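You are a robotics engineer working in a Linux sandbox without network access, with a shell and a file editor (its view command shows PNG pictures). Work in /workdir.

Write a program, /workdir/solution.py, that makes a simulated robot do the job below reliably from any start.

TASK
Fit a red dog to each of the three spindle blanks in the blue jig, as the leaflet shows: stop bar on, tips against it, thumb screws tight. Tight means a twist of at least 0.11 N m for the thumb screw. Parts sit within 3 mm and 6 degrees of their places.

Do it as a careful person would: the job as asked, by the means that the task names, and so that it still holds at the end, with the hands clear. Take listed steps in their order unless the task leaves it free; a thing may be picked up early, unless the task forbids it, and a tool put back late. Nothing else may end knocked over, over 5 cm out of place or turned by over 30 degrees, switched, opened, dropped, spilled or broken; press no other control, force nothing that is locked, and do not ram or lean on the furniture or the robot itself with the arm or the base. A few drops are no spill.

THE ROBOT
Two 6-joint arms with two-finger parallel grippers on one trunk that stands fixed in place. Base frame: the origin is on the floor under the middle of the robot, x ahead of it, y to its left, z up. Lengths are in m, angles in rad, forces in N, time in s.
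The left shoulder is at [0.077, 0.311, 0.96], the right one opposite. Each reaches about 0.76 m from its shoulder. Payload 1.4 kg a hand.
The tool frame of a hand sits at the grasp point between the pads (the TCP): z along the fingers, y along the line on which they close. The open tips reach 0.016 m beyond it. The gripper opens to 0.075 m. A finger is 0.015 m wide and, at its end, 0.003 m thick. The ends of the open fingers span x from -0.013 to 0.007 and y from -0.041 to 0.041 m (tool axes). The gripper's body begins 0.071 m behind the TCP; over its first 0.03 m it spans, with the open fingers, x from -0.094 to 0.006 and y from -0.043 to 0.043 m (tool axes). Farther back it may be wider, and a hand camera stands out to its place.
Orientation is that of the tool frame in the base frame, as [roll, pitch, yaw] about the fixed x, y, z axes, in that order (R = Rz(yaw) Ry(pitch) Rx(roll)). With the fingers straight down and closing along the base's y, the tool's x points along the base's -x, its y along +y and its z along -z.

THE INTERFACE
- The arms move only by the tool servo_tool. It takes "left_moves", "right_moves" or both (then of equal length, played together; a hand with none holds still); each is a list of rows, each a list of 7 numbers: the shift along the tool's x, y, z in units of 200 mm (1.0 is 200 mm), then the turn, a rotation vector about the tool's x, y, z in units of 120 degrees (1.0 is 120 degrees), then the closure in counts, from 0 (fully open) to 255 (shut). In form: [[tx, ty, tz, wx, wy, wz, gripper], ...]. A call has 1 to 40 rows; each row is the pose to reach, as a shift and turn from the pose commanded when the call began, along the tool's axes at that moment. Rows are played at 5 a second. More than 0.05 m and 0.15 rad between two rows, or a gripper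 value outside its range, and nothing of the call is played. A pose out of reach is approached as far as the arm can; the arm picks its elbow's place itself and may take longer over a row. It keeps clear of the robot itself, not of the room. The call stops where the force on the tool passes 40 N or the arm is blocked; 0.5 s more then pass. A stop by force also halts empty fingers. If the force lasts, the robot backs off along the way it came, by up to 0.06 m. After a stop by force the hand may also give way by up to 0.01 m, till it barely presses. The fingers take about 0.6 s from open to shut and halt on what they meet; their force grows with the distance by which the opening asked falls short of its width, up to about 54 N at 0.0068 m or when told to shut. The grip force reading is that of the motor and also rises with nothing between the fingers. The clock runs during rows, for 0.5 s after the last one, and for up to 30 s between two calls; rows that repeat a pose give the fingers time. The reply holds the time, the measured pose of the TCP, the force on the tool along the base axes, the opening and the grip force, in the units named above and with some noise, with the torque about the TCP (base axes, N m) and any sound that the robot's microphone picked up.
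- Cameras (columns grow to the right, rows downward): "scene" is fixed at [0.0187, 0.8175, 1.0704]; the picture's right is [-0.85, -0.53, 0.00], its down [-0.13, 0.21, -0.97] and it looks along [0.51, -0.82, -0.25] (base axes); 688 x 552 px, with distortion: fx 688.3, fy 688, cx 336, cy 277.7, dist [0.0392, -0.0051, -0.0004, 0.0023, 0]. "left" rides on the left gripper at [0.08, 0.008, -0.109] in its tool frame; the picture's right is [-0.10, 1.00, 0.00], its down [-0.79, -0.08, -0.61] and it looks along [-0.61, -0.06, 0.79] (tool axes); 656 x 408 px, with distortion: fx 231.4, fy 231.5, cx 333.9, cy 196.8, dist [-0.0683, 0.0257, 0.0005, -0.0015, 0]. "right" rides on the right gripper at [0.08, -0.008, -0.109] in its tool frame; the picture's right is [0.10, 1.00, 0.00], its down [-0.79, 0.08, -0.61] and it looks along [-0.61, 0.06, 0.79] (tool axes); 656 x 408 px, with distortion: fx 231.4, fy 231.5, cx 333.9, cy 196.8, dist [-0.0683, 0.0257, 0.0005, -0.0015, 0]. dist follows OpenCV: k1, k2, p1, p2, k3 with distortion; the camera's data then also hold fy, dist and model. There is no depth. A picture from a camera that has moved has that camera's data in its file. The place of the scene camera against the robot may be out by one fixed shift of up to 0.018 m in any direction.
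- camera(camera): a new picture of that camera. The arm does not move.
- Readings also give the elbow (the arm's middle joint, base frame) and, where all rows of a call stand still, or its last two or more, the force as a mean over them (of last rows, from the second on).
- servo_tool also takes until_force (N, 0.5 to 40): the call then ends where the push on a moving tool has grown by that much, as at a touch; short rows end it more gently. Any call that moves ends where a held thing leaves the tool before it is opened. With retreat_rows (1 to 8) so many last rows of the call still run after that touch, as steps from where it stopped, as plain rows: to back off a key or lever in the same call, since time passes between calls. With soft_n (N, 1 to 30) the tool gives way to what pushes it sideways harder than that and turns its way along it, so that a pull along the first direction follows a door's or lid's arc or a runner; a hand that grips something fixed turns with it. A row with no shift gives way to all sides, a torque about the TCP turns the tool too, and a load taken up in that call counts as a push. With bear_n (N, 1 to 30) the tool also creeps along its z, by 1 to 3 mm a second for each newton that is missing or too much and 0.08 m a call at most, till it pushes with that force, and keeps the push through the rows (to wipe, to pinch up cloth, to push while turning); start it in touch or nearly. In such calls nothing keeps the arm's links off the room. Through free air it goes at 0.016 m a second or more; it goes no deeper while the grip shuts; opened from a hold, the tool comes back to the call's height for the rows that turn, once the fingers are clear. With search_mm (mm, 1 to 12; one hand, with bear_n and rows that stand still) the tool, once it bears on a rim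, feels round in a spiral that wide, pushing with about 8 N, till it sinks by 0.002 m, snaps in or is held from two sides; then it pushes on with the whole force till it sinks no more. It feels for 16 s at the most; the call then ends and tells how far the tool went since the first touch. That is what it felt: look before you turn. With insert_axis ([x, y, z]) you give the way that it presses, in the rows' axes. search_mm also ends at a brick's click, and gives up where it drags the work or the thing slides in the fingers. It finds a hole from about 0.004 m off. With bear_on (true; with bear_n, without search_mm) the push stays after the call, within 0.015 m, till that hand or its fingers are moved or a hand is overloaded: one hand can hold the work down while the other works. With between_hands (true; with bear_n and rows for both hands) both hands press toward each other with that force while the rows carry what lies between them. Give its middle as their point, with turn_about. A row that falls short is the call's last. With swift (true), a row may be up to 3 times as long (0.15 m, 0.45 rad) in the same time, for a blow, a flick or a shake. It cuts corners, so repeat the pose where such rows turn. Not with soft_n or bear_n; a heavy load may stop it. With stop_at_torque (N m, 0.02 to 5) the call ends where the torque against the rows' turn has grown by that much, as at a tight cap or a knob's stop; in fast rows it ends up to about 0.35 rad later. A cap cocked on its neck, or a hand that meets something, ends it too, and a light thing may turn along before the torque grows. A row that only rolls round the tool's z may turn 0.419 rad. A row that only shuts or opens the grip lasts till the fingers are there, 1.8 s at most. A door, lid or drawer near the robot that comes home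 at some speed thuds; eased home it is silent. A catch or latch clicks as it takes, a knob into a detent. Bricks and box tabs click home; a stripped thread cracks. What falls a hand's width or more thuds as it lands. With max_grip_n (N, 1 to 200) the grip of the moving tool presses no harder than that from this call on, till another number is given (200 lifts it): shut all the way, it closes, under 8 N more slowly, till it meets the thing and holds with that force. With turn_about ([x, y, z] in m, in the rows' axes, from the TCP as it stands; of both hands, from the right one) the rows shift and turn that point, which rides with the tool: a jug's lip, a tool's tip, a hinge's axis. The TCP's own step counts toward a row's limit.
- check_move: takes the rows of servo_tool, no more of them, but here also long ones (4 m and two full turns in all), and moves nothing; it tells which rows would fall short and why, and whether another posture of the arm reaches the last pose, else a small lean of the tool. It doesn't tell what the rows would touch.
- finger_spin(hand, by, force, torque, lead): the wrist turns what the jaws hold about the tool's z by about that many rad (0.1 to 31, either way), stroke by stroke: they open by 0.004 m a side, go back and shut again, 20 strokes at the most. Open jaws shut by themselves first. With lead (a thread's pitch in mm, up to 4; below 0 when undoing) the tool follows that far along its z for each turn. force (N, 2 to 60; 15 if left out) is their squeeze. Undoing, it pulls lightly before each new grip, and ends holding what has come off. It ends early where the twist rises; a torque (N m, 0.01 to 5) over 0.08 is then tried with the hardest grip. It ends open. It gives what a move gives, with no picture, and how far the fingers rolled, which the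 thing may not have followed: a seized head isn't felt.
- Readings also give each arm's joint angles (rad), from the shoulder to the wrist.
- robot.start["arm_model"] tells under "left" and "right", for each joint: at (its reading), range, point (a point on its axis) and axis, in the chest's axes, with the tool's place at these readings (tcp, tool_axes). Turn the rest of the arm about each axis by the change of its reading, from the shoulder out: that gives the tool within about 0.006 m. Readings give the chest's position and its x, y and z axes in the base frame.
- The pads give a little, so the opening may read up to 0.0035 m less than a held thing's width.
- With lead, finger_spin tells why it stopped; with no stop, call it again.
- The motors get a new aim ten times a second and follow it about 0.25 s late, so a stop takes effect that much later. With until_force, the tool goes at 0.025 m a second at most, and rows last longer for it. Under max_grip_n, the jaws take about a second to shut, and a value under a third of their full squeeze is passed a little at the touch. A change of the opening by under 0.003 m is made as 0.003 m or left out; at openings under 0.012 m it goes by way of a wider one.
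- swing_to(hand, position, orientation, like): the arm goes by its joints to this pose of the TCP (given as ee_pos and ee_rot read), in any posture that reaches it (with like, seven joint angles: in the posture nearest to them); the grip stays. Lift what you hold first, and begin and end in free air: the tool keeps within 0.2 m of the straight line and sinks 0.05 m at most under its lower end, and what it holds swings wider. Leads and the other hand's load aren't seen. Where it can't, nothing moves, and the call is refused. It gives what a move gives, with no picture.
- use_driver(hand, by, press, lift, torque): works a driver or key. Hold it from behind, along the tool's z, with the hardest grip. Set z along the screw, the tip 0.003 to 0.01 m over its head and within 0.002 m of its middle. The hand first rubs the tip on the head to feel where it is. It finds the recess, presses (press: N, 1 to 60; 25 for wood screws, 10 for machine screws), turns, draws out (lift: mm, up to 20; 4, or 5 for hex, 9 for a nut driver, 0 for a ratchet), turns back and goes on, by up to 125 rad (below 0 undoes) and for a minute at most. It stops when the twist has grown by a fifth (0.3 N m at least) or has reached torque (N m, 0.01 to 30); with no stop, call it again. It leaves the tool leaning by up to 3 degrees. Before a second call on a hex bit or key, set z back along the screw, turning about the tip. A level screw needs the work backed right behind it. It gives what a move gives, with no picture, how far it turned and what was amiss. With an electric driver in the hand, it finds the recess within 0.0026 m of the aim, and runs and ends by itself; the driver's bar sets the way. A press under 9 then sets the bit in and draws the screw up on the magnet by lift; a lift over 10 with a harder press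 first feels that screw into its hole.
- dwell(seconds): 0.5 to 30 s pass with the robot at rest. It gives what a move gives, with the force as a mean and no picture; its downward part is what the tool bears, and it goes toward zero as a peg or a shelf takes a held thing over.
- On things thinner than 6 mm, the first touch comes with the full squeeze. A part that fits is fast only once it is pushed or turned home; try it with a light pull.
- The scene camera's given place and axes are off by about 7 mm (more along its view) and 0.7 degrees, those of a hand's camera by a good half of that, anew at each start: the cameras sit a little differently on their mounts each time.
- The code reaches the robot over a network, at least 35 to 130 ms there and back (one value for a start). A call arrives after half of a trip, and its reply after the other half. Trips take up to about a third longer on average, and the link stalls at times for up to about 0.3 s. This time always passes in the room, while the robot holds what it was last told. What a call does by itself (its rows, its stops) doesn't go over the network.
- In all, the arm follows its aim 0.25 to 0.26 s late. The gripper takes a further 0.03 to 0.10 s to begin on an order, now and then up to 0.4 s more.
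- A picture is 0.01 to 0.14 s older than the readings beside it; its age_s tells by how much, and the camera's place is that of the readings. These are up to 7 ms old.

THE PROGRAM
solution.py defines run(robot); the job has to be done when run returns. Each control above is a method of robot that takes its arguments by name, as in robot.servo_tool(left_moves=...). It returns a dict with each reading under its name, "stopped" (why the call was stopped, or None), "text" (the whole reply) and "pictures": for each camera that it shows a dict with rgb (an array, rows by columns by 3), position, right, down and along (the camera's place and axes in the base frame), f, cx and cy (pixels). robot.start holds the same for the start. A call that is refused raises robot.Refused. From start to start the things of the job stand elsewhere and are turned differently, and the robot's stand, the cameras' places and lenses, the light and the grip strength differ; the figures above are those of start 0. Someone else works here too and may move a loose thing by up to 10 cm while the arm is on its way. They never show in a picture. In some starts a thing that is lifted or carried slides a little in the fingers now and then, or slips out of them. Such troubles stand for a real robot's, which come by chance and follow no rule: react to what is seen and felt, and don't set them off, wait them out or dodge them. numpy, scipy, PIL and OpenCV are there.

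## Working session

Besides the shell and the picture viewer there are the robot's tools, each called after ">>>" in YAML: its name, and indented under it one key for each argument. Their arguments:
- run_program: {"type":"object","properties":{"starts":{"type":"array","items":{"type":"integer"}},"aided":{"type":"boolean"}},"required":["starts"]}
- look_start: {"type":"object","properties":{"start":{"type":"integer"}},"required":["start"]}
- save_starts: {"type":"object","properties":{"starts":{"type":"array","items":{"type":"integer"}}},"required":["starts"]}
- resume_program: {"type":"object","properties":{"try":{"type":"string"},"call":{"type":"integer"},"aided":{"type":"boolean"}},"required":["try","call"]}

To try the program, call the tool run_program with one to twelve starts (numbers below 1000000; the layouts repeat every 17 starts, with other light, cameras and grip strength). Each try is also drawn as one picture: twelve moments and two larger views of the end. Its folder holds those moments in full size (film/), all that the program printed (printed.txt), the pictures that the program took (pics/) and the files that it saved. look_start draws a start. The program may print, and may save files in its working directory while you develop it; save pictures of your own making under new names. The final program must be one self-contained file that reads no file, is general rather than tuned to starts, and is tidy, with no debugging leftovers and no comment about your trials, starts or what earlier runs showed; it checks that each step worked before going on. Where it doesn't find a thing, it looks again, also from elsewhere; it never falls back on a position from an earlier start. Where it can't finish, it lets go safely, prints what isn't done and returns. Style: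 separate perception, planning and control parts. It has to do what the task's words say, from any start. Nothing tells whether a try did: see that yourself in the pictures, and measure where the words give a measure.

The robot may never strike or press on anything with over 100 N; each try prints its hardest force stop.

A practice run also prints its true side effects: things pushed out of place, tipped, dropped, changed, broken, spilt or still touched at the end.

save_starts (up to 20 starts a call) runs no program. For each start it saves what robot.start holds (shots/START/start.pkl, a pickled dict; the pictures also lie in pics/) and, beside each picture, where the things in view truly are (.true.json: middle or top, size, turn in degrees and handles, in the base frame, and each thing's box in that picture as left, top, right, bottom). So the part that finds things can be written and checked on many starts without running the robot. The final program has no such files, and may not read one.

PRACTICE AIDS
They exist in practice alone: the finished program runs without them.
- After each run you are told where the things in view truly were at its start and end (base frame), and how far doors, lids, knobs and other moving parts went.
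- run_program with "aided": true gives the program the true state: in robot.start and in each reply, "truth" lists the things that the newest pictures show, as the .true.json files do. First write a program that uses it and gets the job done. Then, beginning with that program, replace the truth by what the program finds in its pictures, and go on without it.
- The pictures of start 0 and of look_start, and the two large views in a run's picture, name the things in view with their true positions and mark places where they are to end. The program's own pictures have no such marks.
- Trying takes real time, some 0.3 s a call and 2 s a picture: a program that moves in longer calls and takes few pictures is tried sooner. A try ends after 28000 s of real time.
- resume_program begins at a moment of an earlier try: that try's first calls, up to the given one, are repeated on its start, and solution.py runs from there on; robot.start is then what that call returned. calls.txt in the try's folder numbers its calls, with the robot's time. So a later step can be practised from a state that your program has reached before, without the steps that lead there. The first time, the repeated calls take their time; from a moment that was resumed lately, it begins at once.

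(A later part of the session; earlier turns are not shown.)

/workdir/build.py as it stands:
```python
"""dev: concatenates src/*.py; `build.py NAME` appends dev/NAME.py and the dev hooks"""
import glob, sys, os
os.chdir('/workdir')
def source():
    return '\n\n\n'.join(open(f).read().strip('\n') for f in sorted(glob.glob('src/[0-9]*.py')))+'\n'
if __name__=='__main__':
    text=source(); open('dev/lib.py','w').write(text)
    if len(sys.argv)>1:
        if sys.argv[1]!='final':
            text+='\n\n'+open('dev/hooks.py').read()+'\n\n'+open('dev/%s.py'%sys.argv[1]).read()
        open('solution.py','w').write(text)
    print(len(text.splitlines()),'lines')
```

```bash
cd /workdir; cat src/60_control.py src/70_cell.py src/75_handling.py
```

```text
# ======================================================================================
# Control
# ======================================================================================

BACKLASH = np.array([2.0, 1.2, 0.6, 0.4, 1.0, 0.5]) / 1000
JOINT_LAG = np.array([2.0, 12.5, 7.0, 6.5, 5.5, 3.7]) / 1000 + BACKLASH
JOINT_STIFFNESS = np.array([80, 80, 80, 10, 10, 10])
ROW_LIMIT = 40
WEIGHTS = {'bar': 1.3, 'dog': 0.6, 'blank': 0.65, 'screw': 0.35}


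class Link:
    """The robot and its newest readings."""

    def __init__(self, robot):
        self.robot, self.reply = robot, robot.start

    def order(self, control, **arguments):
        try:
            self.reply = getattr(self.robot, control)(**arguments)
        except self.robot.Refused as refusal:
            raise Setback('the robot refused: %s' % refusal) from None


class Arm:
    """Moves one arm along true joint angles, making up for its offsets and its friction."""

    def __init__(self, link, side):
        self.link, self.side = link, side
        mount = inv(read_pose(link.reply, side)) @ picture_pose(link.reply['pictures'][side])
        self.calibration = Calibration(side, mount)
        self.ideal = self.calibration.ideal
        self.senses = np.zeros(6)
        self.aim, self.opening, self.adrift = self.readings, WIDE_OPEN, True
        self.trim = np.eye(4)
        self.load = None

    def reading(self, name):
        return np.asarray(self.link.reply[self.side + '_' + name], float)

    @property
    def chain(self):
        return self.calibration.chain.moved(self.trim)

    @property
    def readings(self):
        """The motors' angles less the backlash, in the senses in which they last turned."""
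        return self.ideal.joints(read_pose(self.link.reply, self.side)) - BACKLASH * self.senses

    @property
    def joints(self):
        readings = self.readings
        return readings + self.calibration.errors(readings)

    @property
    def pose(self):
        return self.chain.tool(self.joints)

    @property
    def gap(self):
        return float(self.reading('finger_gap'))

    @property
    def is_empty(self):
        return self.gap < 1.5 * MM

    def held(self):
        """The load, where it is now."""
        return self.load.at(self.pose @ self.load.pose)

    def things(self):
        return arm_things(self.chain, self.joints, self.gap)

    def readings_at(self, joints):
        return joints - self.calibration.errors(joints - self.chain.offsets)

    def trim_by(self, shot):
        """Takes a registered picture's word for where the hand is."""
        joints = shot.readings + self.calibration.errors(shot.readings)
        self.trim = shot.pose @ inv(self.calibration.chain.tool(joints) @ self.calibration.finger_mount)

    def resume_control(self):
        """Aims the arm at where it is, so that its aim is known again."""
        pose = read_pose(self.link.reply, self.side)
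        self.aim, self.adrift = self.ideal.joints(pose), True
        with contextlib.suppress(Setback):
            self.link.order('swing_to', hand=self.side, position=pose[:3, 3].tolist(),
                            orientation=self.reading('ee_rot').tolist())
            self.adrift = bool(self.link.reply['stopped'])

    def play(self, aims, openings=None, **options):
        """Sends joint aims, one to a row; tells whether all were played without a stop."""
        steps, last = [], self.aim
        for aim, opening in zip(aims, np.broadcast_to(openings if openings is not None
                                                      else self.opening, len(aims))):
            steps += [(joints, opening) for joints in resample(self.ideal, [last, aim], 0.046, 0.138)[1:]]
            last = aim
        for first in range(0, len(steps), ROW_LIMIT):
            back, rows = inv(self.ideal.tool(self.aim)), []
            for self.aim, self.opening in steps[first:first + ROW_LIMIT]:
                step = back @ self.ideal.tool(self.aim)
                spin = Rotation.from_matrix(step[:3, :3]).as_rotvec() / (120 * DEG)
                rows.append([*(step[:3, 3] / 0.2).tolist(), *spin.tolist(),
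                             round(255 * (1 - float(self.opening) / WIDE_OPEN))])
            self.link.order('servo_tool', **{self.side + '_moves': rows}, **options)
            if self.link.reply['stopped'] or 'out of reach' in self.link.reply['text']:
                self.resume_control()
                return False
        return True

    def force_lead(self, joints, force=0.0, lever=np.zeros(3)):
        """How far the aim must lead the soft joints to bear the load and push at a lever's end."""
        force = np.ones(3) * force
        wrench = np.concatenate([np.cross(lever, force), force], -1)
        wrench[..., 5] += WEIGHTS[self.load.kind] if self.load else 0.0
        return (self.chain.jacobian(joints) @ wrench[..., None])[..., 0] / JOINT_STIFFNESS

    def leading(self, path, force):
        """Aims that lead the joints along a path, which begins where they are, against friction."""
        wanted = self.readings_at(path)
        pushes = self.force_lead(path, force)
        lead, anchor, aims = np.clip(self.aim - wanted[0] - pushes[0], -JOINT_LAG, JOINT_LAG), wanted[0], []
        for joints, push in zip(wanted[1:], pushes[1:]):
            moving = np.abs(joints - anchor) > 0.0005
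            self.senses = np.where(moving, np.sign(joints - anchor), self.senses)
            lead = np.where(moving, self.senses * JOINT_LAG, lead)
            anchor = np.where(moving, joints, anchor)
            aims.append(anchor + lead + push)
        return aims

    def obey(self, aims, **options):
        if not self.play(aims, **options):
            raise Setback('the %s arm was stopped' % self.side)
        if self.load and self.is_empty:
            raise Setback('the %s has slipped out of the hand' % self.load.kind)

    def follow(self, *legs, stride=0.035, force=0.0):
        """Goes through lists of joint waypoints, and comes to rest after each."""
        if self.adrift:
            self.resume_control()
        path = [self.joints]
        for waypoints in legs:
            path += [*resample(self.chain, [path[-1], *waypoints], stride, min(12 * stride, 0.12))[1:]]
            path += path[-1:]
        self.obey(self.leading(np.array(path), force))

    def joints_for(self, poses):
        joints = self.chain.joints(poses)
        if self.chain.room(np.atleast_2d(joints)).min() < -0.1:
            raise Setback('out of the %s arm\'s reach' % self.side)
        return joints

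    def glide(self, *poses, stride=0.006, force=0.0):
        """Goes from tool pose to tool pose in straight lines, pushing with a force."""
        self.follow(*(self.joints_for(straight(start, end)[1:])
                      for start, end in zip((self.pose, *poses), poses)), stride=stride, force=force)

    def settle(self, pose):
        """Goes to a tool pose in free air, and again while friction leaves the hand off it."""
        for _ in range(6):
            self.glide(pose)
            self.relax()
            if norm((self.pose - pose)[:3, 3]) < 1.5 * MM:
                return

    def relax(self):
        """Stops pushing."""
        self.play([self.readings + self.force_lead(self.joints)] * 2)

    def push(self, forces, point):
        """Pushes from where the hand is with each of some forces in turn, at a point."""
        bearing = self.force_lead(self.joints)
        leads = self.force_lead(self.joints, np.array(forces), point - self.pose[:3, 3]) - bearing
        aims = self.readings + bearing + leads + JOINT_LAG * np.tanh(leads / JOINT_LAG)
        self.senses = np.where(np.abs(leads[-1]) > JOINT_LAG, np.sign(leads[-1]), self.senses)
        self.obey(aims)

    def picture(self, bystanders=()):
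        picture = self.link.robot.camera(camera=self.side)['pictures'][self.side]
        readings = self.ideal.joints(picture_pose(picture) @ inv(self.calibration.given_mount))
        shot = Shot(picture, self.side, readings - BACKLASH * self.senses, self.gap, list(bystanders))
        self.calibration.place(shot)
        shot.pose = self.trim @ shot.pose
        return shot

    def set_opening(self, opening, force=None):
        rows = 3 + int(abs(opening - self.gap) / 0.025)
        self.play([self.aim] * rows, opening, **({'max_grip_n': force} if force else {}))
# ======================================================================================
# The work cell: both arms among the things
# ======================================================================================

def patch(middle, half=0.08, height=0.05):
    """Points spread over a square above the table."""
    return grid(*[np.linspace(-half, half, 5)] * 2, [TABLE_TOP + height]) + np.r_[middle[:2], 0]


class Cell:
    """Moves the arms clear of everything, and keeps the scene up to date with their cameras."""

    def __init__(self, robot):
        link = Link(robot)
        self.arms = [Arm(link, side) for side in SIDES]
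        self.scene = Scene()
        self.unseen = [Thing('unknown', np.eye(4))]

    def other(self, arm):
        return self.arms[arm is self.arms[0]]

    def mover(self, arm, extra=()):
        other = self.other(arm)
        shunned = other.things() + list(extra) + ([other.held()] if other.load else [])
        return Mover(arm.chain, arm.gap, self.scene.things + self.unseen + [FURNITURE], shunned, arm.load)

    def travel(self, arm, joints):
        route = self.mover(arm).route(arm.joints, joints)
        arm.follow(route[1:])

    def park(self, arm):
        arm.trim = np.eye(4)
        if np.abs(arm.joints - rest_joints(arm.chain)).max() > 0.15:
            self.travel(arm, rest_joints(arm.chain))

    def shoot(self, arm):
        return arm.picture(self.other(arm).things())

    def point_camera(self, arm, probes, reach, eyes=(), keep_off=()):
        """Turns a camera on some points, from a side unlike those of some other eyes."""
        arm.trim = np.eye(4)
        for joints in viewpoints(self.mover(arm, keep_off), arm.calibration.mount, arm.joints,
                                 probes, reach, eyes):
            try:
                route = self.mover(arm).route(arm.joints, joints)
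            except Setback:
                continue
            arm.follow(route[1:])
            arm.play([arm.aim])
            return
        raise Setback('no viewpoint for the %s camera' % arm.side)

    def look(self, arm, probes, reach, earlier=()):
        self.point_camera(arm, probes, reach, [shot.eye for shot in earlier])
        return self.shoot(arm)

    def wanted(self):
        held = [arm.load.kind for arm in self.arms if arm.load]
        return {name: kind.count - held.count(name) for name, kind in PARTS.items()}

    def take_in(self, arm, shot):
        """Looks for the fittings not yet found, and calibrates the cameras on those in view."""
        own = arm.calibration
        own.place(shot)
        for names in (('jig',), BOARDS):
            if names == ('jig',) or len(own.sightings) > 2:
                self.scene.find_fittings(names, shot)
            for fitting in self.scene.all(*names):
                sighting = self.scene.sight(shot, fitting, 0.012 if len(own.sightings) > 3 else 0.06)
                if sighting:
                    own.sightings.append(sighting)
                    calibrate([each.calibration for each in self.arms])
                    own.place(shot)

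    def survey_with(self, arm):
        """Calibrates one arm and its camera while it looks over its side of the table."""
        side, shots = np.array([1, arm.chain.sign]), []

        def look_at(middle, half, reach, earlier=()):
            shots.append(self.look(arm, patch(middle, half), reach, earlier))
            return shots[-1]

        for opening, spot in ((0.02, (0.5, 0.1)), (0.045, (0.55, 0.0)), (WIDE_OPEN, (0.5, 0.25))):
            arm.set_opening(opening)
            look_at(spot * side, 0.08, (0.3, 0.4), shots)
        arm.calibration.fit_mount(shots)
        for shot in list(shots):
            self.take_in(arm, shot)
        for spot in ((0.5, -0.15), (0.45, 0.0), (0.62, 0.15), (0.4, 0.3)):
            if not self.scene.one('jig'):
                self.take_in(arm, look_at(spot * side, 0.08, (0.25, 0.4), shots))
        if not self.scene.one('jig'):
            raise Setback('the jig was not found')
        for _ in range(3):
            self.take_in(arm, look_at(self.scene.one('jig').middle, 0.06, (0.2, 0.3), shots[3:]))
        for spot in ((0.62, 0.25), (0.42, 0.38), (0.36, 0.12)):
            self.take_in(arm, look_at(spot * side, 0.08, (0.22, 0.35)))
        for spot in ((0.5, 0.2), (0.5, 0.35), (0.55, 0.1), (0.4, 0.25)):
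            if not self.scene.one(BOARDS[arm.side == 'right']):
                self.take_in(arm, look_at(spot * side, 0.08, (0.22, 0.35), shots[6:]))
        self.park(arm)
        return shots

    def survey(self):
        shots = [shot for arm in self.arms for shot in self.survey_with(arm)]
        for shot in shots:
            self.arms[SIDES.index(shot.side)].calibration.place(shot)
        self.scene.find_leaflet(shots)
        self.scene.update(shots, self.wanted())
        self.scene.things.sort(key=lambda thing: thing.middle[2])
        if self.scene.one('leaflet'):
            self.unseen = []
# ======================================================================================
# Handling: taking parts up, carrying them and setting them down
# ======================================================================================

INSPECTED = stiffness(1.5 * DEG, 1.2 * MM)
HELD = stiffness(2 * DEG, 2 * MM)
IN_JAWS = stiffness(np.array([3, 12, 3]) * DEG, np.array([2.5, 0.6, 2.5]) * MM)
LIFT = {'bar': 0.035, 'dog': 0.05, 'blank': 0.03, 'screw': 0.035}
HARDEST_GRIP = 200
SEARCH_SPOTS = grid((0.3, 0.46, 0.62), np.arange(-0.45, 0.46, 0.18))


def probes_on(part):
    points = part.shape.points
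    return carry(part.pose, points[::len(points) // 40])


class Handler(Cell):
    """Moves parts about the cell."""

    def __init__(self, robot):
        super().__init__(robot)
        self.last_seen = np.array([0.45, 0.2])
        self.random = np.random.default_rng(0)

    def look_twice(self, probes, reach):
        """Two pictures of some points, from different sides, by the nearer arm."""
        arm = min(self.arms, key=lambda arm: norm(arm.chain.base[:3, 3] - probes.mean(0)))
        self.park(self.other(arm))
        arm.set_opening(0.06)
        first = self.look(arm, probes, reach)
        return [first, self.look(arm, probes, reach, [first])]

    def search(self, kind):
        """Looks over the table, outward from where a part was last seen, until none is missing."""
        spots = SEARCH_SPOTS + self.random.uniform(-0.03, 0.03, SEARCH_SPOTS.shape)
        for spot in [self.last_seen, *spots[np.argsort(norm(spots - self.last_seen, axis=1))]]:
            if len(self.scene.all(kind)) >= PARTS[kind].count:
                return
            self.scene.note('search', kind, spot)
            with contextlib.suppress(Setback):
                self.scene.update(self.look_twice(patch(spot, 0.07, 0.02), (0.18, 0.3)), self.wanted())

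    def inspect(self, part):
        """Looks closely at a loose part; gives it as it lies now."""
        self.last_seen, kind = part.middle[:2], part.kind
        shots = self.look_twice(probes_on(part), (0.13, 0.25))
        self.scene.register(shots)
        self.scene.things.remove(part)
        part = self.scene.adopt(kind, [part.pose] + self.scene.part_guesses(kind, part.pose[:3, 3], shots),
                                shots)
        self.scene.update(shots, self.wanted())
        if part not in self.scene.things:
            raise Setback('the %s is not where it was' % kind)
        return part

    def take(self, arm, part, transfer):
        """Grips a part, steering by the hand's camera, and lifts it."""
        self.park(self.other(arm))
        approach, up = inv(part.pose) @ transfer.tool, way_out(transfer.tool)
        arm.trim = np.eye(4)
        self.travel(arm, arm.joints_for(shift(HOVER * up) @ transfer.tool))
        arm.set_opening(transfer.opening)
        for height in (0.4 * HOVER, 0):
            shot = self.shoot(arm)
            self.scene.locate(shot)
            if self.scene.shows(shot, part) and not self.scene.track([shot], part, INSPECTED):
                raise Setback('the %s is not where it was' % part.kind)
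            arm.trim_by(shot)
            (arm.glide if height else arm.settle)(shift(height * up) @ part.pose @ approach)
        self.scene.note('approach', twist_between(part.pose @ approach, arm.pose))
        arm.set_opening(0, HARDEST_GRIP)
        self.scene.note('gap', arm.gap, transfer.width, twist_between(part.pose @ approach, arm.pose))
        if arm.is_empty or not -5.5 * MM < arm.gap - transfer.width < 2.5 * MM:
            arm.set_opening(max(transfer.opening, arm.gap + SIDE_ROOM))
            raise Setback('the jaws did not meet the %s as planned' % part.kind)
        self.scene.things.remove(part)
        arm.load = part.at(shift((inv(arm.pose) @ part.pose @ approach)[:3, 3] * [1, 0, 1]) @ inv(transfer.grip))
        self.lift(arm)

    def lift(self, arm):
        """Lifts the load clear and sees how it is held; a blank is first drawn out of its dog."""
        part = arm.held()
        for dog in self.scene.all('dog') if part.kind == 'blank' else ():
            *aside, along = carry(inv(part.pose), dog.pose[:3, 3])
            draw = along + (BLANK_LENGTH / 2 + 12) * MM
            if norm(aside) < 5 * MM and 0 < draw < 0.04:
                arm.glide(shift(draw * part.pose[:3, 2]) @ arm.pose, stride=0.003)
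        arm.glide(shift(LIFT[part.kind] * Z) @ arm.pose)
        self.check_hold(arm)

    def check_hold(self, arm):
        """Sees how the load lies in the jaws."""
        shot = self.shoot(arm)
        shot.pose, shot.bystanders = arm.calibration.finger_mount, []
        near = np.arange(-6, 7, 1.5) * MM
        turns = turn(Y, np.arange(-24, 25, 6) * DEG)
        guesses = try_poses([shot], arm.load.kind, turns @ arm.load.pose, grid(near, [0], near), [], 1)
        fits = [align([shot], [arm.load.at(pose)], [IN_JAWS], shot_weights=[FIXED])
                for pose in [arm.load.pose] + best_few(guesses, 3, 0.003, 8 * DEG)]
        fit = max(fits, key=lambda fit: fit.match[0] * fit.support[0] / (fit.support[0] + 20)
                  - 15 * norm((fit.poses[1] - arm.load.pose)[:3, 3]))
        self.scene.note('hold', [(f.match[0].round(2), f.support[0]) for f in fits], twist_between(arm.load.pose, fit.poses[1]))
        arm.load.pose = fit.poses[1]

    def way_in(self, arm, place):
        """The poses along which the arm can bring its load to a place, if it can."""
        hold = Grips(inv(arm.load.pose)[None], np.array([arm.gap]), np.zeros(1))
        return Deliveries(arm.chain, place, hold, self.scene.things + [FURNITURE], True).best(0)

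    def bring(self, arm, way):
        """Carries the load to the start of its way in."""
        self.park(self.other(arm))
        arm.trim = np.eye(4)
        self.travel(arm, arm.joints_for(way[0] @ inv(arm.load.pose)))

    def watch(self, arm, way):
        """Has the other camera watch the load on its way in, if it can."""
        helper, tools = self.other(arm), way @ inv(arm.load.pose)
        keep_off = [thing for tool in (tools[-1], shift(HOVER * Z) @ tools[0])
                    for thing in arm_things(arm.chain, arm.chain.joints(tool), arm.gap)]
        helper.set_opening(0.06)
        with contextlib.suppress(Setback):
            self.point_camera(helper, probes_on(arm.load.at(way[1])), (0.12, 0.36),
                              [(tools[1] @ arm.calibration.mount)[:3, 3]], keep_off)

    def both_shots(self, arm):
        """Pictures of both cameras, the arm's own first, placed by the jig."""
        shots = [self.shoot(arm), self.shoot(self.other(arm))]
        for shot in shots:
            self.scene.locate(shot, [arm.held()] if arm.load else [])
        return shots

    def observe(self, arm, pressing=False):
        """Measures the load against the jig; unless the hand is bent by pressing, steers by that."""
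        shots, trim = self.both_shots(arm), arm.trim
        arm.trim_by(shots[0])
        shots[1].bystanders, part = arm.things(), arm.held()
        slipped = arm.pose @ turn(Y, np.arange(-20, 21, 4) * DEG) @ arm.load.pose
        if not self.scene.track(shots, part, HELD, slipped):
            raise Setback('the %s is not in the hand as expected' % part.kind)
        if pressing:
            arm.trim = trim
        else:
            arm.load.pose = inv(arm.pose) @ part.pose
        return part.pose

    def move_load(self, arm, *poses, stride=0.004, force=0.0):
        arm.glide(*(pose @ inv(arm.load.pose) for pose in poses), stride=stride, force=force)

    def let_go(self, arm):
        """Opens the jaws a little and draws them off the part; gives the part."""
        part = arm.held()
        self.scene.things.append(part)
        self.last_seen, arm.load = part.middle[:2], None
        arm.set_opening(arm.gap + SIDE_ROOM + MM)
        arm.glide(shift(HOVER * way_out(arm.pose)) @ arm.pose)
        return part

    def set_aside(self, arm, places=()):
        """Lays the load on the table, at the first of some places that the hold allows or anyhow."""
        anyhow = upright_releases(arm.chain, arm.load, self.scene.things)
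        for place in itertools.chain(places, anyhow):
            way = self.way_in(arm, place)
            if way is not None:
                self.bring(arm, way)
                tool = way[-1] @ inv(arm.load.pose)
                sunk = TABLE_TOP - skin_of(hand_things(tool, arm.gap))[:, 2].min()
                arm.glide(shift(max(sunk, 0) * Z) @ tool, stride=0.004, force=-Z)
                arm.relax()
                self.let_go(arm).pose = way[-1]
                return
        raise Setback('the %s cannot be laid down' % arm.load.kind)

    def withdraw(self, arm):
        """Gets a hand out from among the things, and takes stock of what it holds."""
        arm.resume_control()
        if arm.load and arm.is_empty:
            self.last_seen, arm.load = arm.pose[:2, 3], None
        if arm.gap < 0.03 and not arm.load and arm.reading('grip_force') > 5:
            arm.set_opening(arm.gap + SIDE_ROOM)
        for _ in range(3):
            if distances(carry(arm.pose, self.mover(arm).points), self.scene.things + [FURNITURE],
                         HOVER).min() > 0.015:
                break
            if arm.load:
                self.lift(arm)
            else:
                arm.glide(shift(HOVER * way_out(arm.pose)) @ arm.pose)
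        if arm.load:
            self.check_hold(arm)
```

```bash
cd /workdir; cat src/80_fitting.py src/90_job.py dev/hooks.py dev/x_all.py
```

```text
# ======================================================================================
# Fitting: the parts into the jig
# ======================================================================================

LEAN = 7 * DEG
DOG_TIP = -DOG_TAIL * MM * Z
IN_THREAD = stiffness(1 * DEG, np.array([0.4, 0.4, 2]) * MM)
LIGHT_GRIP, FIRM_GRIP = 8, 27
SEATED_TWIST, TIGHT_TWIST = 0.06, 0.16


def raised(pose, height):
    return shift(height * MM * Z) @ pose


class Fitter(Handler):
    """Seats held parts. Each seat method begins at the start of a way in, with the other camera
    on it, and ends ready to let go."""

    def seat_bar(self, arm, way):
        """Lowers the bar over the chamfered pins."""
        entry, bias = raised(way[-1], PIN_TOP - PIN_BLOCK_TOP), np.zeros(3)
        for _ in range(5):
            self.move_load(arm, raised(entry, 18), shift(bias) @ raised(entry, 10))
            self.observe(arm)
            self.move_load(arm, shift(bias) @ raised(entry, -4), stride=0.003)
            arm.push([1.5 * sway - 3 * Z for sway in (0 * X, X, Y, -X, -Y, X, Y, -X, -Y, 0 * X)], entry[:3, 3])
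            miss = self.observe(arm, pressing=True)[:3, 3] - entry[:3, 3]
            self.scene.note('bar miss', miss * 1e3)
            if miss[2] < -3.5 * MM:
                self.move_load(arm, raised(way[-1], -1), force=-2 * Z)
                arm.relax()
                return
            arm.relax()
            bias[:2] -= 0.3 * miss[:2]
        raise Setback('the bar does not go on the pins')

    def feel_in(self, arm, entry, tip, directions, short, snug):
        """Lands a tip leaning, short of a hole, and drags it on until its low edge has dropped in.

        entry is the part's pose with the tip in the hole's mouth.
        """
        mouth = carry(entry, tip)
        for direction in directions:
            leaning = shift(-short * direction) @ swivel(entry, mouth, LEAN * np.cross(Z, direction))
            self.move_load(arm, raised(leaning, 20), raised(leaning, 11))
            self.observe(arm)
            self.move_load(arm, raised(leaning, -1.5), stride=0.003)
            arm.push([drag * direction - 2 * Z for drag in (0, 1, 1.5, 2, 2.5, 3, 3.5, 3.5)],
                     carry(arm.held().pose, tip))
            miss = carry(self.observe(arm, pressing=True), tip) - mouth
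            self.scene.note('tip miss', miss * 1e3, direction, list(arm.joints.round(2)))
            depth, aside = -miss[2], norm(miss[:2])
            if depth > 0.8 * MM and aside < (6 * MM if depth > 3 * MM else snug + 0.4 * depth):
                return
            arm.relax()
        raise Setback('the %s does not find its hole' % arm.load.kind)

    def seat_dog(self, arm, way):
        entry = raised(way[-1], SLOT_TOP - BORE_HEIGHT + DOG_TAIL)
        corners = unit(grid((-1, 1), (-1, 1), [0])) @ self.scene.one('jig').pose[:3, :3].T
        inward = sorted(corners, key=lambda corner: corner @ (entry - arm.chain.base)[:3, 3])
        self.feel_in(arm, entry, DOG_TIP, inward[:2] * 2, 3 * MM, 1.3 * MM)
        self.move_load(arm, raised(entry, -5), raised(way[-1], -1), stride=0.003, force=-2.5 * Z)
        self.scene.note('dog down', twist_between(way[-1], arm.held().pose), arm.reading('force'))
        arm.relax()

    def seat_blank(self, arm, way):
        """Lays the blank in its notches and slides it through the dog."""
        laid, ahead = way[-2], -way[-1][:3, 2]
        self.move_load(arm, raised(laid, 20), raised(laid, 11))
        self.observe(arm)
        self.move_load(arm, raised(laid, -1), stride=0.003, force=-Z)
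        self.move_load(arm, way[-1], stride=0.002, force=2 * ahead - 2 * Z)
        for push in (3, 4, 5, 5):
            self.scene.note('slid', twist_between(way[-1], arm.held().pose), arm.reading('force'))
            if (arm.held().pose - way[-1])[:3, 3] @ ahead > -5 * MM:
                arm.relax()
                return
            arm.push([push * ahead - Z] * 3, arm.pose[:3, 3])
        raise Setback('the blank does not slide through the dog')

    def push_home(self, blank, slot):
        """Pushes a blank by its collar until the tip is against the bar."""
        home = blank_pose(self.scene.one('jig'), slot, 0)
        obstacles = self.scene.others(blank) + [FURNITURE]
        arm, path, cost = min(((arm, *plan_push(arm.calibration.chain, home, obstacles))
                               for arm in self.arms), key=lambda plan: plan[2])
        self.scene.note('push', arm.side, cost)
        if path is None:
            raise Setback('there is no way to push the blank')
        hover, behind, touch = path
        for overtravel in (10, 16, 22):
            self.park(self.other(arm))
            arm.set_opening(0, LIGHT_GRIP)
            arm.trim = np.eye(4)
            self.travel(arm, arm.joints_for(hover))
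            shot = self.shoot(arm)
            self.scene.locate(shot)
            arm.trim_by(shot)
            arm.glide(behind)
            arm.glide(shift(-overtravel * MM * home[:3, 2]) @ touch, stride=0.003)
            self.scene.note('pushed', twist_between(touch, arm.pose), arm.reading('force'))
            arm.glide(behind, hover)
            shots = self.look_twice(probes_on(blank.at(home)), (0.13, 0.25))
            short = self.scene.gauge_along(shots, blank, home, np.arange(-2, 20, 0.25) * MM)
            self.scene.note('short', short)
            if short < 1.6 * MM:
                blank.pose = home
                return
        raise Setback('the blank does not come up to the bar')

    def seat_screw(self, arm, way):
        """Stands the screw in the mouth of the threaded hole."""
        entry = raised(way[-1], SCREW_START)
        inward = unit((arm.chain.base - entry)[:3, 3] * [1, 1, 0])
        directions = turn(Z, np.array([0, 0, 40, -40, 0]) * DEG)[:, :3, :3] @ inward
        self.feel_in(arm, entry, SCREW_TIP * MM * Z, directions, 1.5 * MM, 0.9 * MM)
        self.move_load(arm, raised(entry, -3), way[-1], stride=0.003, force=-2.5 * Z)
        arm.relax()

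    def gauge(self, arm, screw, dog):
        """How deep a screw stands in its dog, in mm; the hand steers by the same picture."""
        shot = self.shoot(arm)
        self.scene.locate(shot)
        arm.trim_by(shot)
        if not self.scene.track([shot], screw, IN_THREAD):
            raise Setback('the screw is not seen in its dog')
        depth = screw_depth(dog, screw.pose)
        screw.pose = screw_pose(dog, depth)
        return depth

    def stroke(self, arm, path, grip, limit=np.inf):
        """Turns a screw along a path, or until two readings of the twist pass a limit, and goes
        back open. Gives the twist."""
        arm.set_opening(0, grip)
        twists, done = [], 1
        for leg in np.array_split(path[1:], max(len(path) // 4, 2) if limit < np.inf else 1):
            arm.follow(leg, force=-1.5 * Z)
            twists, done = twists[-1:] + [arm.reading('moment')[2]], done + len(leg)
            if len(twists) == 2 and min(twists) > limit:
                break
        self.scene.note('stroke', grip, done, arm.gap, twists, arm.reading('force'))
        arm.relax()
        arm.set_opening(TURNING_GAP)
        arm.follow(path[:done][::-1])
        return min(twists)

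    def tighten(self, screw, dog):
        """Runs a screw in with a light grip, which slips at the seat, then tightens it with a firm one."""
        screw.pose = screw_pose(dog, screw_depth(dog, screw.pose))
        obstacles = self.scene.others(screw) + [FURNITURE]
        arm, grips, merit = max(((arm, *plan_strokes(arm.calibration.chain, dog, obstacles))
                                 for arm in self.arms), key=lambda plan: plan[2])
        self.scene.note('strokes', arm.side, merit, len(grips))
        if not merit:
            raise Setback('there is no way to turn the screw')
        self.park(self.other(arm))
        arm.set_opening(TURNING_GAP)
        arm.trim = np.eye(4)
        self.travel(arm, arm.joints_for(raised(screw.pose @ grips[0], 28)))
        for height in (12, 0):
            depth = self.gauge(arm, screw, dog)
            arm.glide(raised(screw.pose @ grips[0], height))
        depths, twists, firm = [depth], [0.0], False
        for _ in range(45):
            path, running = arm.joints_for(screw.pose @ grips), np.median(twists)
            if firm:
                twist = self.stroke(arm, path, FIRM_GRIP, running + TIGHT_TWIST)
            else:
                twist = self.stroke(arm, path, LIGHT_GRIP)
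                twists.append(twist)
            depths.append(self.gauge(arm, screw, dog))
            self.scene.note('depth', depths[-1])
            near_seat = depths[-1] > SCREW_END - 1.5
            if firm and near_seat and twist > running + TIGHT_TWIST:
                arm.glide(shift(HOVER * way_out(arm.pose)) @ arm.pose)
                return
            stalled = len(depths) > 3 and depths[-1] < depths[-4] + 0.3
            firm = stalled or (near_seat and (firm or twist > running + SEATED_TWIST))
        raise Setback('the screw does not come tight')
# ======================================================================================
# The job
# ======================================================================================

ATTEMPTS = 12


class Job(Fitter):
    """Works through the steps of the leaflet, and starts a step over after a setback."""

    def __init__(self, robot):
        super().__init__(robot)
        self.done, self.setbacks = 0, 0
        self.dogs, self.tried = {}, []

    def lying_in(self, place):
        return [part for part in self.scene.loose(place.kind)
                if norm((part.pose - place.pose)[:3, 3]) < 0.025]

    def choose(self, place):
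        """The part that was last seen or handled; another one after many setbacks."""
        self.search(place.kind)
        parts = self.lying_in(place) or self.scene.loose(place.kind)
        if not parts:
            raise Setback('no %s was found' % place.kind)
        return parts[-1 - self.setbacks // 3 % len(parts)]

    def staging(self, arm, place, planned):
        """Places at which to lay the load down for a better grip, a planned one first."""
        yield from planned
        chains, obstacles = [each.calibration.chain for each in self.arms], self.scene.things + [FURNITURE]
        deliveries = [Deliveries(chain, place, GRIPS[place.kind], obstacles) for chain in chains]
        for _, aside in staging_places(chains, arm.held(), deliveries, obstacles):
            yield aside

    def put(self, place, seat):
        """Gets a part into a place, by way of the table if it needs another grip; gives the part."""
        for _ in range(5):
            arm, planned = next((arm for arm in self.arms if arm.load), None), []
            if arm is None:
                part = self.inspect(self.choose(place))
                if place.holds(part):
                    return part
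                k, transfer = plan_transfer([each.calibration.chain for each in self.arms], part, place,
                                            self.scene.others(part) + [FURNITURE], self.tried)
                arm, planned = self.arms[k], [] if transfer.place is place else [transfer.place]
                self.scene.note('plan', arm.side, transfer.cost, transfer.place is place, pstr(transfer.grip), list(arm.chain.joints(transfer.tool).round(2)))
                self.tried.append(transfer.tool)
                self.take(arm, part, transfer)
            way = self.way_in(arm, place)
            if way is None:
                self.scene.note('aside')
                self.set_aside(arm, self.staging(arm, place, planned))
                continue
            self.bring(arm, way)
            self.watch(arm, way)
            seat(arm, way)
            part = self.let_go(arm)
            seen = self.scene.track(self.both_shots(arm), part, HELD, [place.home(part.pose)])
            self.scene.note('confirm', place.kind, seen, twist_between(place.home(part.pose), part.pose))
            if seen and place.holds(part):
                return part
        raise Setback('the %s does not get into its place' % place.kind)

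    def fit_bar(self):
        place = bar_place(self.scene.one('jig'))
        bar = self.put(place, self.seat_bar)
        bar.pose, bar.seated = place.home(bar.pose), True

    def fit_dog(self, slot):
        place = dog_place(self.scene.one('jig'), slot)
        dog = self.dogs[slot] = self.put(place, self.seat_dog)
        dog.pose, dog.seated = place.home(dog.pose), True

    def fit_blank(self, slot):
        blank = self.put(blank_place(self.scene.one('jig'), slot), self.seat_blank)
        self.push_home(blank, slot)
        blank.seated = True

    def fit_screw(self, slot):
        screw = self.put(screw_place(self.dogs[slot]), self.seat_screw)
        self.tighten(screw, self.dogs[slot])
        screw.seated = True

    def steps(self):
        """The name of each step, its method and that method's arguments."""
        steps = [('finding the things', self.survey), ('stop bar', self.fit_bar)]
        for part, method in (('dog', self.fit_dog), ('blank', self.fit_blank), ('thumb screw', self.fit_screw)):
            steps += [(name + ' ' + part, method, slot) for name, slot in zip(('far', 'middle', 'near'), SLOT_X)]
        return steps

    def recover(self):
        """Gets both hands clear after a setback, an empty one first."""
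        for arm in sorted(self.arms, key=lambda arm: arm.load is not None):
            with contextlib.suppress(Setback):
                self.withdraw(arm)
                if not arm.load:
                    self.park(arm)

    def work(self):
        """Does the steps in their order; gives the names of those that are not done."""
        steps = self.steps()
        while self.done < len(steps) and self.setbacks < ATTEMPTS:
            name, method, *arguments = steps[self.done]
            try:
                method(*arguments)
                self.done, self.setbacks, self.tried = self.done + 1, 0, []
                checkpoint(self, name.replace(' ', '_'))
            except Setback as setback:
                print('%s: %s' % (name, setback))
                self.setbacks += 1
                checkpoint(self, 'setback')
                self.recover()
        return [name for name, *_ in steps[self.done:]]

    def stand_back(self):
        """Lays down whatever is still held and takes both hands clear."""
        for arm in sorted(self.arms, key=lambda arm: arm.load is None) * 2:
            try:
                if arm.load:
                    self.set_aside(arm)
                self.park(arm)
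            except Setback:
                self.recover()


def run(robot):
    job = Job(robot)
    undone = job.work()
    job.stand_back()
    print('Not done: ' + ', '.join(undone) if undone else 'All three dogs are fitted and tight.')
# ---------------- dev hooks ----------------
import pickle, time, sys, os, traceback
np.set_printoptions(precision=2, suppress=True, linewidth=170)
import builtins, re, warnings
warnings.filterwarnings('ignore', 'Gimbal')
NOTES = []
def print(*a, **k):
    if 'TAP' not in globals() or 'file' in k: return builtins.print(*a, **k)
    line = ' '.join(str(x) for x in a); NOTES.append(line)
    with open('notes.txt', 'a') as f: f.write(line + '\n')
def digest(L):
    out = []
    for l in L:
        if l.startswith('checkpoint') and 'setback' not in l: w = l.split(); out.append('%s@%s' % (w[2].replace('_thumb', '').replace('finding_the_things', 'survey').replace('far_', 'f').replace('middle_', 'm').replace('near_', 'n'), w[1]))
        elif l.startswith('checkpoint'): out[-1] += '@' + l.split()[1] + '\n'
        elif re.match(r'#\d+ (aside|search)', l): out.append(l.split()[1])
        elif re.match(r'#\d+ (tip|bar) miss', l): out.append('.')
        elif re.match(r'#\d+ short', l): out.append('s%.1f' % (float(l.split()[2]) * 1e3))
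        elif re.match(r'#\d+ stroke 27', l): out.append('T' + re.search(r'\((.*?)\)', l).group(1).replace(' ', '/'))
        elif l.strip() and not l.startswith(('#', 'resumed')): out.append('!!' + l.strip().replace('hand out of reach, approached as far as the arm can', 'short')[:150])
    return ' '.join(out).replace('. .', '..').replace('. .', '..')
def _getstate(s):
    d = {**s.__dict__, 'cache': {}}
    if 'pic' in d: d['rgb'] = None; d['covered'] = np.packbits(d['covered'])
    return d
PICS = {}
def _setstate(s, d):
    s.__dict__.update(d)
    if d['rgb'] is None:
        import glob
        folder, k = s.pic
        if folder not in PICS: PICS[folder] = sorted((f for f in glob.glob(folder + '/pics/*.png') if not os.path.basename(f).startswith('000')), key=lambda f: int(os.path.basename(f).split('_')[0]))
        s.rgb = cv2.imread(PICS[folder][k])[..., ::-1].copy(); s.covered = np.unpackbits(s.covered).reshape(s.rgb.shape[:2]) > 0
Shot.__getstate__ = _getstate; Shot.__setstate__ = _setstate
class Tap:
    """logs calls"""
    def __init__(s, robot):
        s._r = robot; s.shots = []; s.start = robot.start; s.Refused = robot.Refused; s.n = 0; s.log = []; s.truth = robot.start.get('truth'); s.t0 = time.time(); s.clock = robot.start.get('clock', 0)
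    def __getattr__(s, name):
        if name.startswith('_'): raise AttributeError(name)
        f = getattr(s._r, name)
        def g(**kw):
            try: r = f(**kw)
            except s.Refused as e:
                print('REFUSED', name, e); raise
            s.n += 1; s.clock = r.get('clock', s.clock)
            if r.get('truth'): s.truth = r['truth']
            odd = [l for l in r.get('text', '').split('\n') if l.strip() and name != 'camera' and not l.startswith(('left_', 'right_', 'clock', 'chest')) and 'joints allow a turn' not in l]
            if odd or r.get('stopped'): print('   [#%d %s: %s]' % (s.n, name, ' | '.join(odd)[:300] or r['stopped']))
            s.log.append((s.n, name, kw, {k: v for k, v in r.items() if k not in ('pictures', 'text')}))
            return r
        return g
import copyreg
class _P(pickle.Pickler):
    def persistent_id(s, o):
        if isinstance(o, Tap): return 'robot'
class _U(pickle.Unpickler):
    robot = None
    def persistent_load(s, pid): return s.robot
    def find_class(s, m, n): return globals()[n] if n in globals() and not m.startswith(('numpy', 'scipy', 'builtins')) else super().find_class(m, n)
import types
_mod = sys.modules.setdefault('job_state', types.ModuleType('job_state'))
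for _c in [v for v in list(globals().values()) if isinstance(v, type) and v.__module__ == globals().get('__name__', 'builtins')]:
    try: _c.__module__ = 'job_state'; setattr(_mod, _c.__name__, _c)
    except Exception: pass
def dump(o, f):
    with open(f, 'wb') as h: _P(h).dump(o)
def undump(f, robot=None):
    with open(f, 'rb') as h:
        u = _U(h); u.robot = robot; return u.load()
def pstr(T):
    return '%s rpy %s' % ((T[:3, 3] * 1000).round(1), np.degrees(Rotation.from_matrix(T[:3, :3]).as_euler('xyz')).round(1))
def tstr(t): return 'rot %s mm %s' % (np.degrees(t[:3]).round(2), (t[3:] * 1000).round(2))
def draw(shot, things, k=2, box=None, gamma=.8, dots=True):
    from PIL import Image, ImageDraw
    box = box or (0, 0, shot.rgb.shape[1], shot.rgb.shape[0])
    im = Image.fromarray((255 * (shot.rgb / 255.) ** gamma).astype('uint8')).crop(box); im = im.resize((int(im.width * k), int(im.height * k)), Image.BICUBIC); d = ImageDraw.Draw(im)
    for t in things:
        if hasattr(t.shape, 'points') and dots:
            for u in (outline(shot, shot.pose, t, [o for o in things if o is not t] + shot.bystanders)[1] - box[:2] + .5) * k - .5:
                d.ellipse([u[0] - .6, u[1] - .6, u[0] + .6, u[1] + .6], fill=(255, 0, 255))
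    return im
def tile(ims, out, cols=2):
    from PIL import Image
    w = max(i.width for i in ims); h = max(i.height for i in ims); W = Image.new('RGB', (w * cols, h * ((len(ims) + cols - 1) // cols)))
    for i, im in enumerate(ims): W.paste(im, ((i % cols) * w, (i // cols) * h))
    W.save(out)
def around(shot, p, half=60):
    u = shot.pixels(np.asarray(p)); x = int(np.clip(u[0], half, 656 - half)); y = int(np.clip(u[1], half, 408 - half)); return (x - half, y - half, x + half, y + half)

RESUME = '/workdir/dev/resume.txt'
def begin(robot, make):
    """dev: wraps the robot, loads a checkpoint when resuming"""
    tap = Tap(robot); global TAP; TAP = tap
    if robot.start.get('clock', 0) > 1:
        f = open(RESUME).read().strip(); job = undump(f, tap); job.__class__ = make; job.arms[0].link.reply = robot.start; tap.n = int(f.split('ck_')[1].split('.')[0].split('_')[0]); print('resumed', f, 'clock', tap.clock)
    else: job = make(tap)
    return tap, job
def checkpoint(job, tag=''):
    dump(job, 'ck_%d_%s.pkl' % (TAP.n, tag)); print('checkpoint', TAP.n, tag, 'clock', TAP.clock, 'cpu %.0f' % time.process_time(), flush=True)
_shoot = Cell.shoot
def _tapped(s, arm):
    sh = _shoot(s, arm); sh.truth = TAP.truth; sh.n = TAP.n; sh.pic = (os.getcwd(), len(TAP.shots)); TAP.shots.append(None); return sh
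Cell.shoot = _tapped

def _fmt(x):
    if isinstance(x, np.ndarray) and x.shape == (6,) and np.abs(x[3:]).max() < 0.2: return tstr(x)
    if isinstance(x, (float, np.floating)): return '%.4g' % x
    if isinstance(x, (list, tuple)): return '(' + ' '.join(_fmt(y) for y in x) + ')'
    return str(x)
QUIET = {'sight', 'fitting', 'leaflet'}
def _note(s, *a):
    if a[0] not in QUIET and 'TAP' in globals(): print('#%d' % TAP.n, *[_fmt(x) for x in a], flush=True)
Scene.note = _note
_track = Scene.track
def _tracked(s, shots, part, *a, **k):
    if 'TAP' in globals(): dump((s, shots, part, a, k), 'tr_%03d.pkl' % TAP.n)
    ok = _track(s, shots, part, *a, **k)
    if 'TAP' in globals() and DRAW:
        tile([draw(sh, s.others(part) + [part], 3, around(sh, part.middle, 90)) for sh in shots], 'tr_%03d.jpg' % TAP.n, len(shots))
    return ok
DRAW = True
Scene.track = _tracked
def injig(cell, pose):
    return inv(cell.scene.one('jig').pose) @ pose

def _dumping(cls, name):
    f = getattr(cls, name)
    def g(s, *a, **k):
        if 'TAP' in globals(): dump((s, a, k), '%s_%03d_%d.pkl' % (name, TAP.n, next(_COUNT)))
        return f(s, *a, **k)
    setattr(cls, name, g)
_COUNT = itertools.count()
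for _n in DUMPED if 'DUMPED' in globals() else ('adopt',): _dumping(Scene, _n)

_follow = Arm.follow
def _followed(s, *legs, **k):
    q0 = s.joints
    _follow(s, *legs, **k)
    if 'TAP' in globals():
        end = np.array(legs[-1][-1]); prev = np.array(legs[-2][-1]) if len(legs) > 1 else np.array(legs[-1][-2]) if len(legs[-1]) > 1 and k.get('stride', 1) > .02 else q0
        with open('moves.txt', 'a') as f: print(TAP.n, int(s.side == 'right'), k.get('stride', .035), norm(k.get('force', 0)), WEIGHTS[s.load.kind] if s.load else 0, *end, *(s.joints - end), *(end - prev), *s.senses, *twist_between(s.chain.tool(end), s.pose)[3:], file=f)
Arm.follow = _followed
def run(robot):
    tap, job = begin(robot, Job); QUIET.update(('locate', 'track')); crash = ''
    try:
        if 'RECOVER' in globals() or job.setbacks: job.recover()
        undone = job.work(); job.stand_back(); checkpoint(job, 'end')
    except Exception: crash = traceback.format_exc(); checkpoint(job, 'fail'); undone = ['crash']
    builtins.print(digest(NOTES)[-1500:], crash[-900:])
    builtins.print('SUMMARY', 'not done: %s' % undone[:1] if undone else 'all done', 'clock', tap.clock, 'cpu %.0f' % time.process_time(), 'MB', __import__('resource').getrusage(0).ru_maxrss // 1024)
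```

```bash
cd /workdir; ls runs | tail -12; cat dev/dv.py; cat /tmp/mt.py; sed -n '/checkpoint 2[0-9][0-9] far_dog/,$p' runs/034_start8/notes.txt | cut -c1-220 | head -150
```

```text
031_start5
032_start5
033_start0
033_start1
033_start2
033_start3
034_start10
034_start4
034_start6
034_start7
034_start8
034_start9
import subprocess, os; os.environ.get("NOBUILD") or subprocess.run(["python3","/workdir/build.py"],stdout=subprocess.DEVNULL)
exec(compile(open('/workdir/dev/lib.py').read(),'/workdir/dev/lib.py','exec'))
exec(compile(open('/workdir/dev/hooks.py').read(),'/workdir/dev/hooks.py','exec'))
exec(compile(open('/workdir/dev/off.py').read(),'/workdir/dev/off.py','exec'))
import sys
from PIL import Image
d=sys.argv[1]; fs=['/workdir/runs/%s/tr_%03d.jpg'%(d,int(n)) for n in sys.argv[2:]]
ims=[Image.open(f) for f in fs]
ims=[i.resize((i.width*3//4,i.height*3//4)) for i in ims]
w,h=max(i.width for i in ims),ims[0].height
c=1620//w
W=Image.new('RGB',(c*w,h*((len(ims)+c-1)//c)))
for k,i in enumerate(ims): W.paste(i,((k%c)*w,(k//c)*h))
W.save('/tmp/a.png')
```

```bash
cd /workdir; grep -v "^#[0-9]* \(locate\|track\)" runs/034_start8/notes.txt | cut -c1-200 | sed -n '1,400p' | awk 'NR>95' | head -130; df -h /workdir | tail -1; du -sh runs
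```

```text
#378 adopt blank 0.005539 62 [ 379.4 -282.9  773. ] rpy [   0.6   89.  -115.3]
#378 adopt blank 0.007044 50 [ 422.6 -309.2  774.9] rpy [ 179.6   88.9 -115. ]
#378 adopt blank 0.4156 124 [ 472.2 -317.2  769.9] rpy [-179.2   89.4 -112.5]
#378 adopt blank 0.4099 404 [ 506.1 -176.5  808.8] rpy [  -0.7   88.8 -118.9]
#378 adopt blank 0.6541 332 [ 500.  -233.   763.5] rpy [  1.9  81.8 -97.7]
#385 adopt blank 0.371 408 [ 542.9 -158.5  777.4] rpy [179.5  89.6  47.8]
#385 adopt blank 0.002305 138 [ 380.5 -285.   772.3] rpy [ 1.1 82.1 63.5]
#385 adopt blank 0.006649 87 [ 419.5 -315.6  770. ] rpy [  -1.    85.6 -111.8]
#385 adopt blank 0.2017 62 [ 464.3 -334.3  768. ] rpy [-1.  85.9 65.6]
#385 adopt blank 0.3522 359 [ 525.8 -119.6  815.1] rpy [-179.6   89.8 -174.2]
#385 adopt blank 0.3792 395 [ 544.1 -159.2  776.5] rpy [179.4  88.9  48.8]
#385 adopt blank 0.4723 233 [547.5 -51.6 799. ] rpy [ 2.3 83.2 -2.6]
middle blank: the blank is not where it was
checkpoint 385 setback clock 772.9 cpu 234
#395 adopt blank 0.3767 439 [ 499.8 -234.   763.9] rpy [  2.8  80.4 -97.8]
#395 adopt blank 0.004577 67 [ 390.2 -254.   772. ] rpy [   1.    88.5 -115.6]
#395 adopt blank 0.004225 133 [ 445.4 -282.   775.5] rpy [ 175.8   86.  -111.1]
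#395 adopt blank 0.2364 255 [ 478.9 -297.1  770.7] rpy [-179.4   86.8 -116. ]
#395 adopt blank 0.3582 284 [ 539.9 -123.2  795.5] rpy [  -1.4   89.2 -172.9]
#395 adopt blank 0.4803 240 [543.6 -93.4 798.5] rpy [-173.7   85.7  -42.2]
#395 adopt blank 0.3707 400 [ 521.8 -214.2  770.8] rpy [-179.7   88.8 -114.4]
#395 adopt blank 0.6409 248 [ 540.3 -147.5  782.8] rpy [-0.1 88.5 72.5]
middle blank: the blank is not where it was
checkpoint 395 setback clock 801.1 cpu 251
#405 adopt blank 0.4757 247 [ 528.7 -143.8  800.8] rpy [178.5  88.2  68. ]
#405 adopt blank 0 0 [ 391.7 -251.   770. ] rpy [   0.4   90.  -115.1]
#405 adopt blank 0 0 [ 436.9 -272.5  770. ] rpy [   0.4   90.  -115.1]
#405 adopt blank 0 0 [ 482. -294.  770.] rpy [   0.4   90.  -115.1]
#405 adopt screw 0.8793 174 [493.   85.7 761.3] rpy [  2.1  69.8 180. ]
#405 adopt blank 0.52 225 [ 498.2 -117.5  826.8] rpy [177.9  89.9  -3.8]
#405 plan right 0.2994 False [3.9 0.  2.1] rpy [180. -54. 180.] (0.2 0.78 1.54 0.45 1.02 -0.9)
middle blank: the blank is not where it was
checkpoint 408 setback clock 865.0 cpu 285
#419 adopt blank 0.3305 438 [ 534.6 -122.8  829.8] rpy [-179.5   88.   179.5]
#419 adopt blank 0.002075 161 [ 374.2 -292.2  766.5] rpy [179.8  86.6  65.2]
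#419 adopt blank 0.00248 192 [ 416.6 -309.2  774.1] rpy [ 0.7 89.6 64.4]
#419 adopt blank 0.2107 161 [ 473.9 -328.9  765.6] rpy [-2.5 84.5 67.2]
#419 adopt blank 0.3104 280 [ 503.  -164.   800.3] rpy [179.8  89.3  54.6]
#419 adopt blank 0.4026 229 [ 546.3 -163.   762.3] rpy [177.3  84.3  75.1]
#419 adopt blank 0.532 245 [541.6 -52.1 797. ] rpy [-179.5   89.6  179.4]
#419 adopt blank 0.6444 392 [ 761.  -167.1  745.2] rpy [-1.3 88.  84.9]
middle blank: the blank is not where it was
checkpoint 419 setback clock 886.5 cpu 302
#429 adopt blank 0.7075 318 [ 752.3 -214.9  749.1] rpy [  2.9  89.6 -94.3]
middle blank: there is no way to grip the blank
checkpoint 429 setback clock 918.9 cpu 316
#439 adopt blank 0.4997 305 [544.4 -52.2 796.2] rpy [179.9  88.8 178.9]
#439 plan left 0.9156 True [ -6.5   0.  -14.8] rpy [ 0. 48.  0.] (0.7 0.98 1.21 0.32 1.92 0.61)
#457 approach rot [ 5.75 -0.47  2.66] mm [ 5.58 28.2   5.61]
#458 gap 0.0117 0.008 rot [ 6.1  -0.57  2.85] mm [ 5.41 29.49  5.54]
middle blank: the jaws did not meet the blank as planned
checkpoint 459 setback clock 991.2 cpu 326
#471 adopt blank 0.7197 371 [ 759.2 -172.9  749. ] rpy [-178.8   89.   -96.4]
middle blank: there is no way to grip the blank
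checkpoint 471 setback clock 1014.3 cpu 341
#481 adopt blank 0.4121 307 [541.8 -51.2 797.9] rpy [ 0.  89.2  0.4]
#481 adopt blank 0.004576 81 [ 370.9 -296.   766.7] rpy [-179.5   88.2   64.6]
#481 adopt blank 0.001853 131 [ 419.2 -313.6  765.2] rpy [-0.2 85.8 65.1]
#481 adopt blank 0.2128 139 [ 474.3 -317.7  766. ] rpy [-0.6 84.6 64.8]
#481 adopt blank 0.4333 377 [543.4 -52.7 797.3] rpy [  0.8  89.9 179.1]
#481 adopt blank 0.3063 434 [558.  -72.5 830.7] rpy [-5.  90.  -6.8]
#481 adopt blank 0.2899 418 [567.2 -74.1 832.8] rpy [149.6  90.  147.9]
#481 adopt blank 0.468 50 [148.8 114.1 748.6] rpy [ 2.1 85.6 -7.5]
middle blank: the blank is not where it was
checkpoint 481 setback clock 1049.5 cpu 356
checkpoint 484 end clock 1067.1 cpu 357
/dev/vda        252G  4.0G   78G   5% /
1.9G	runs
```

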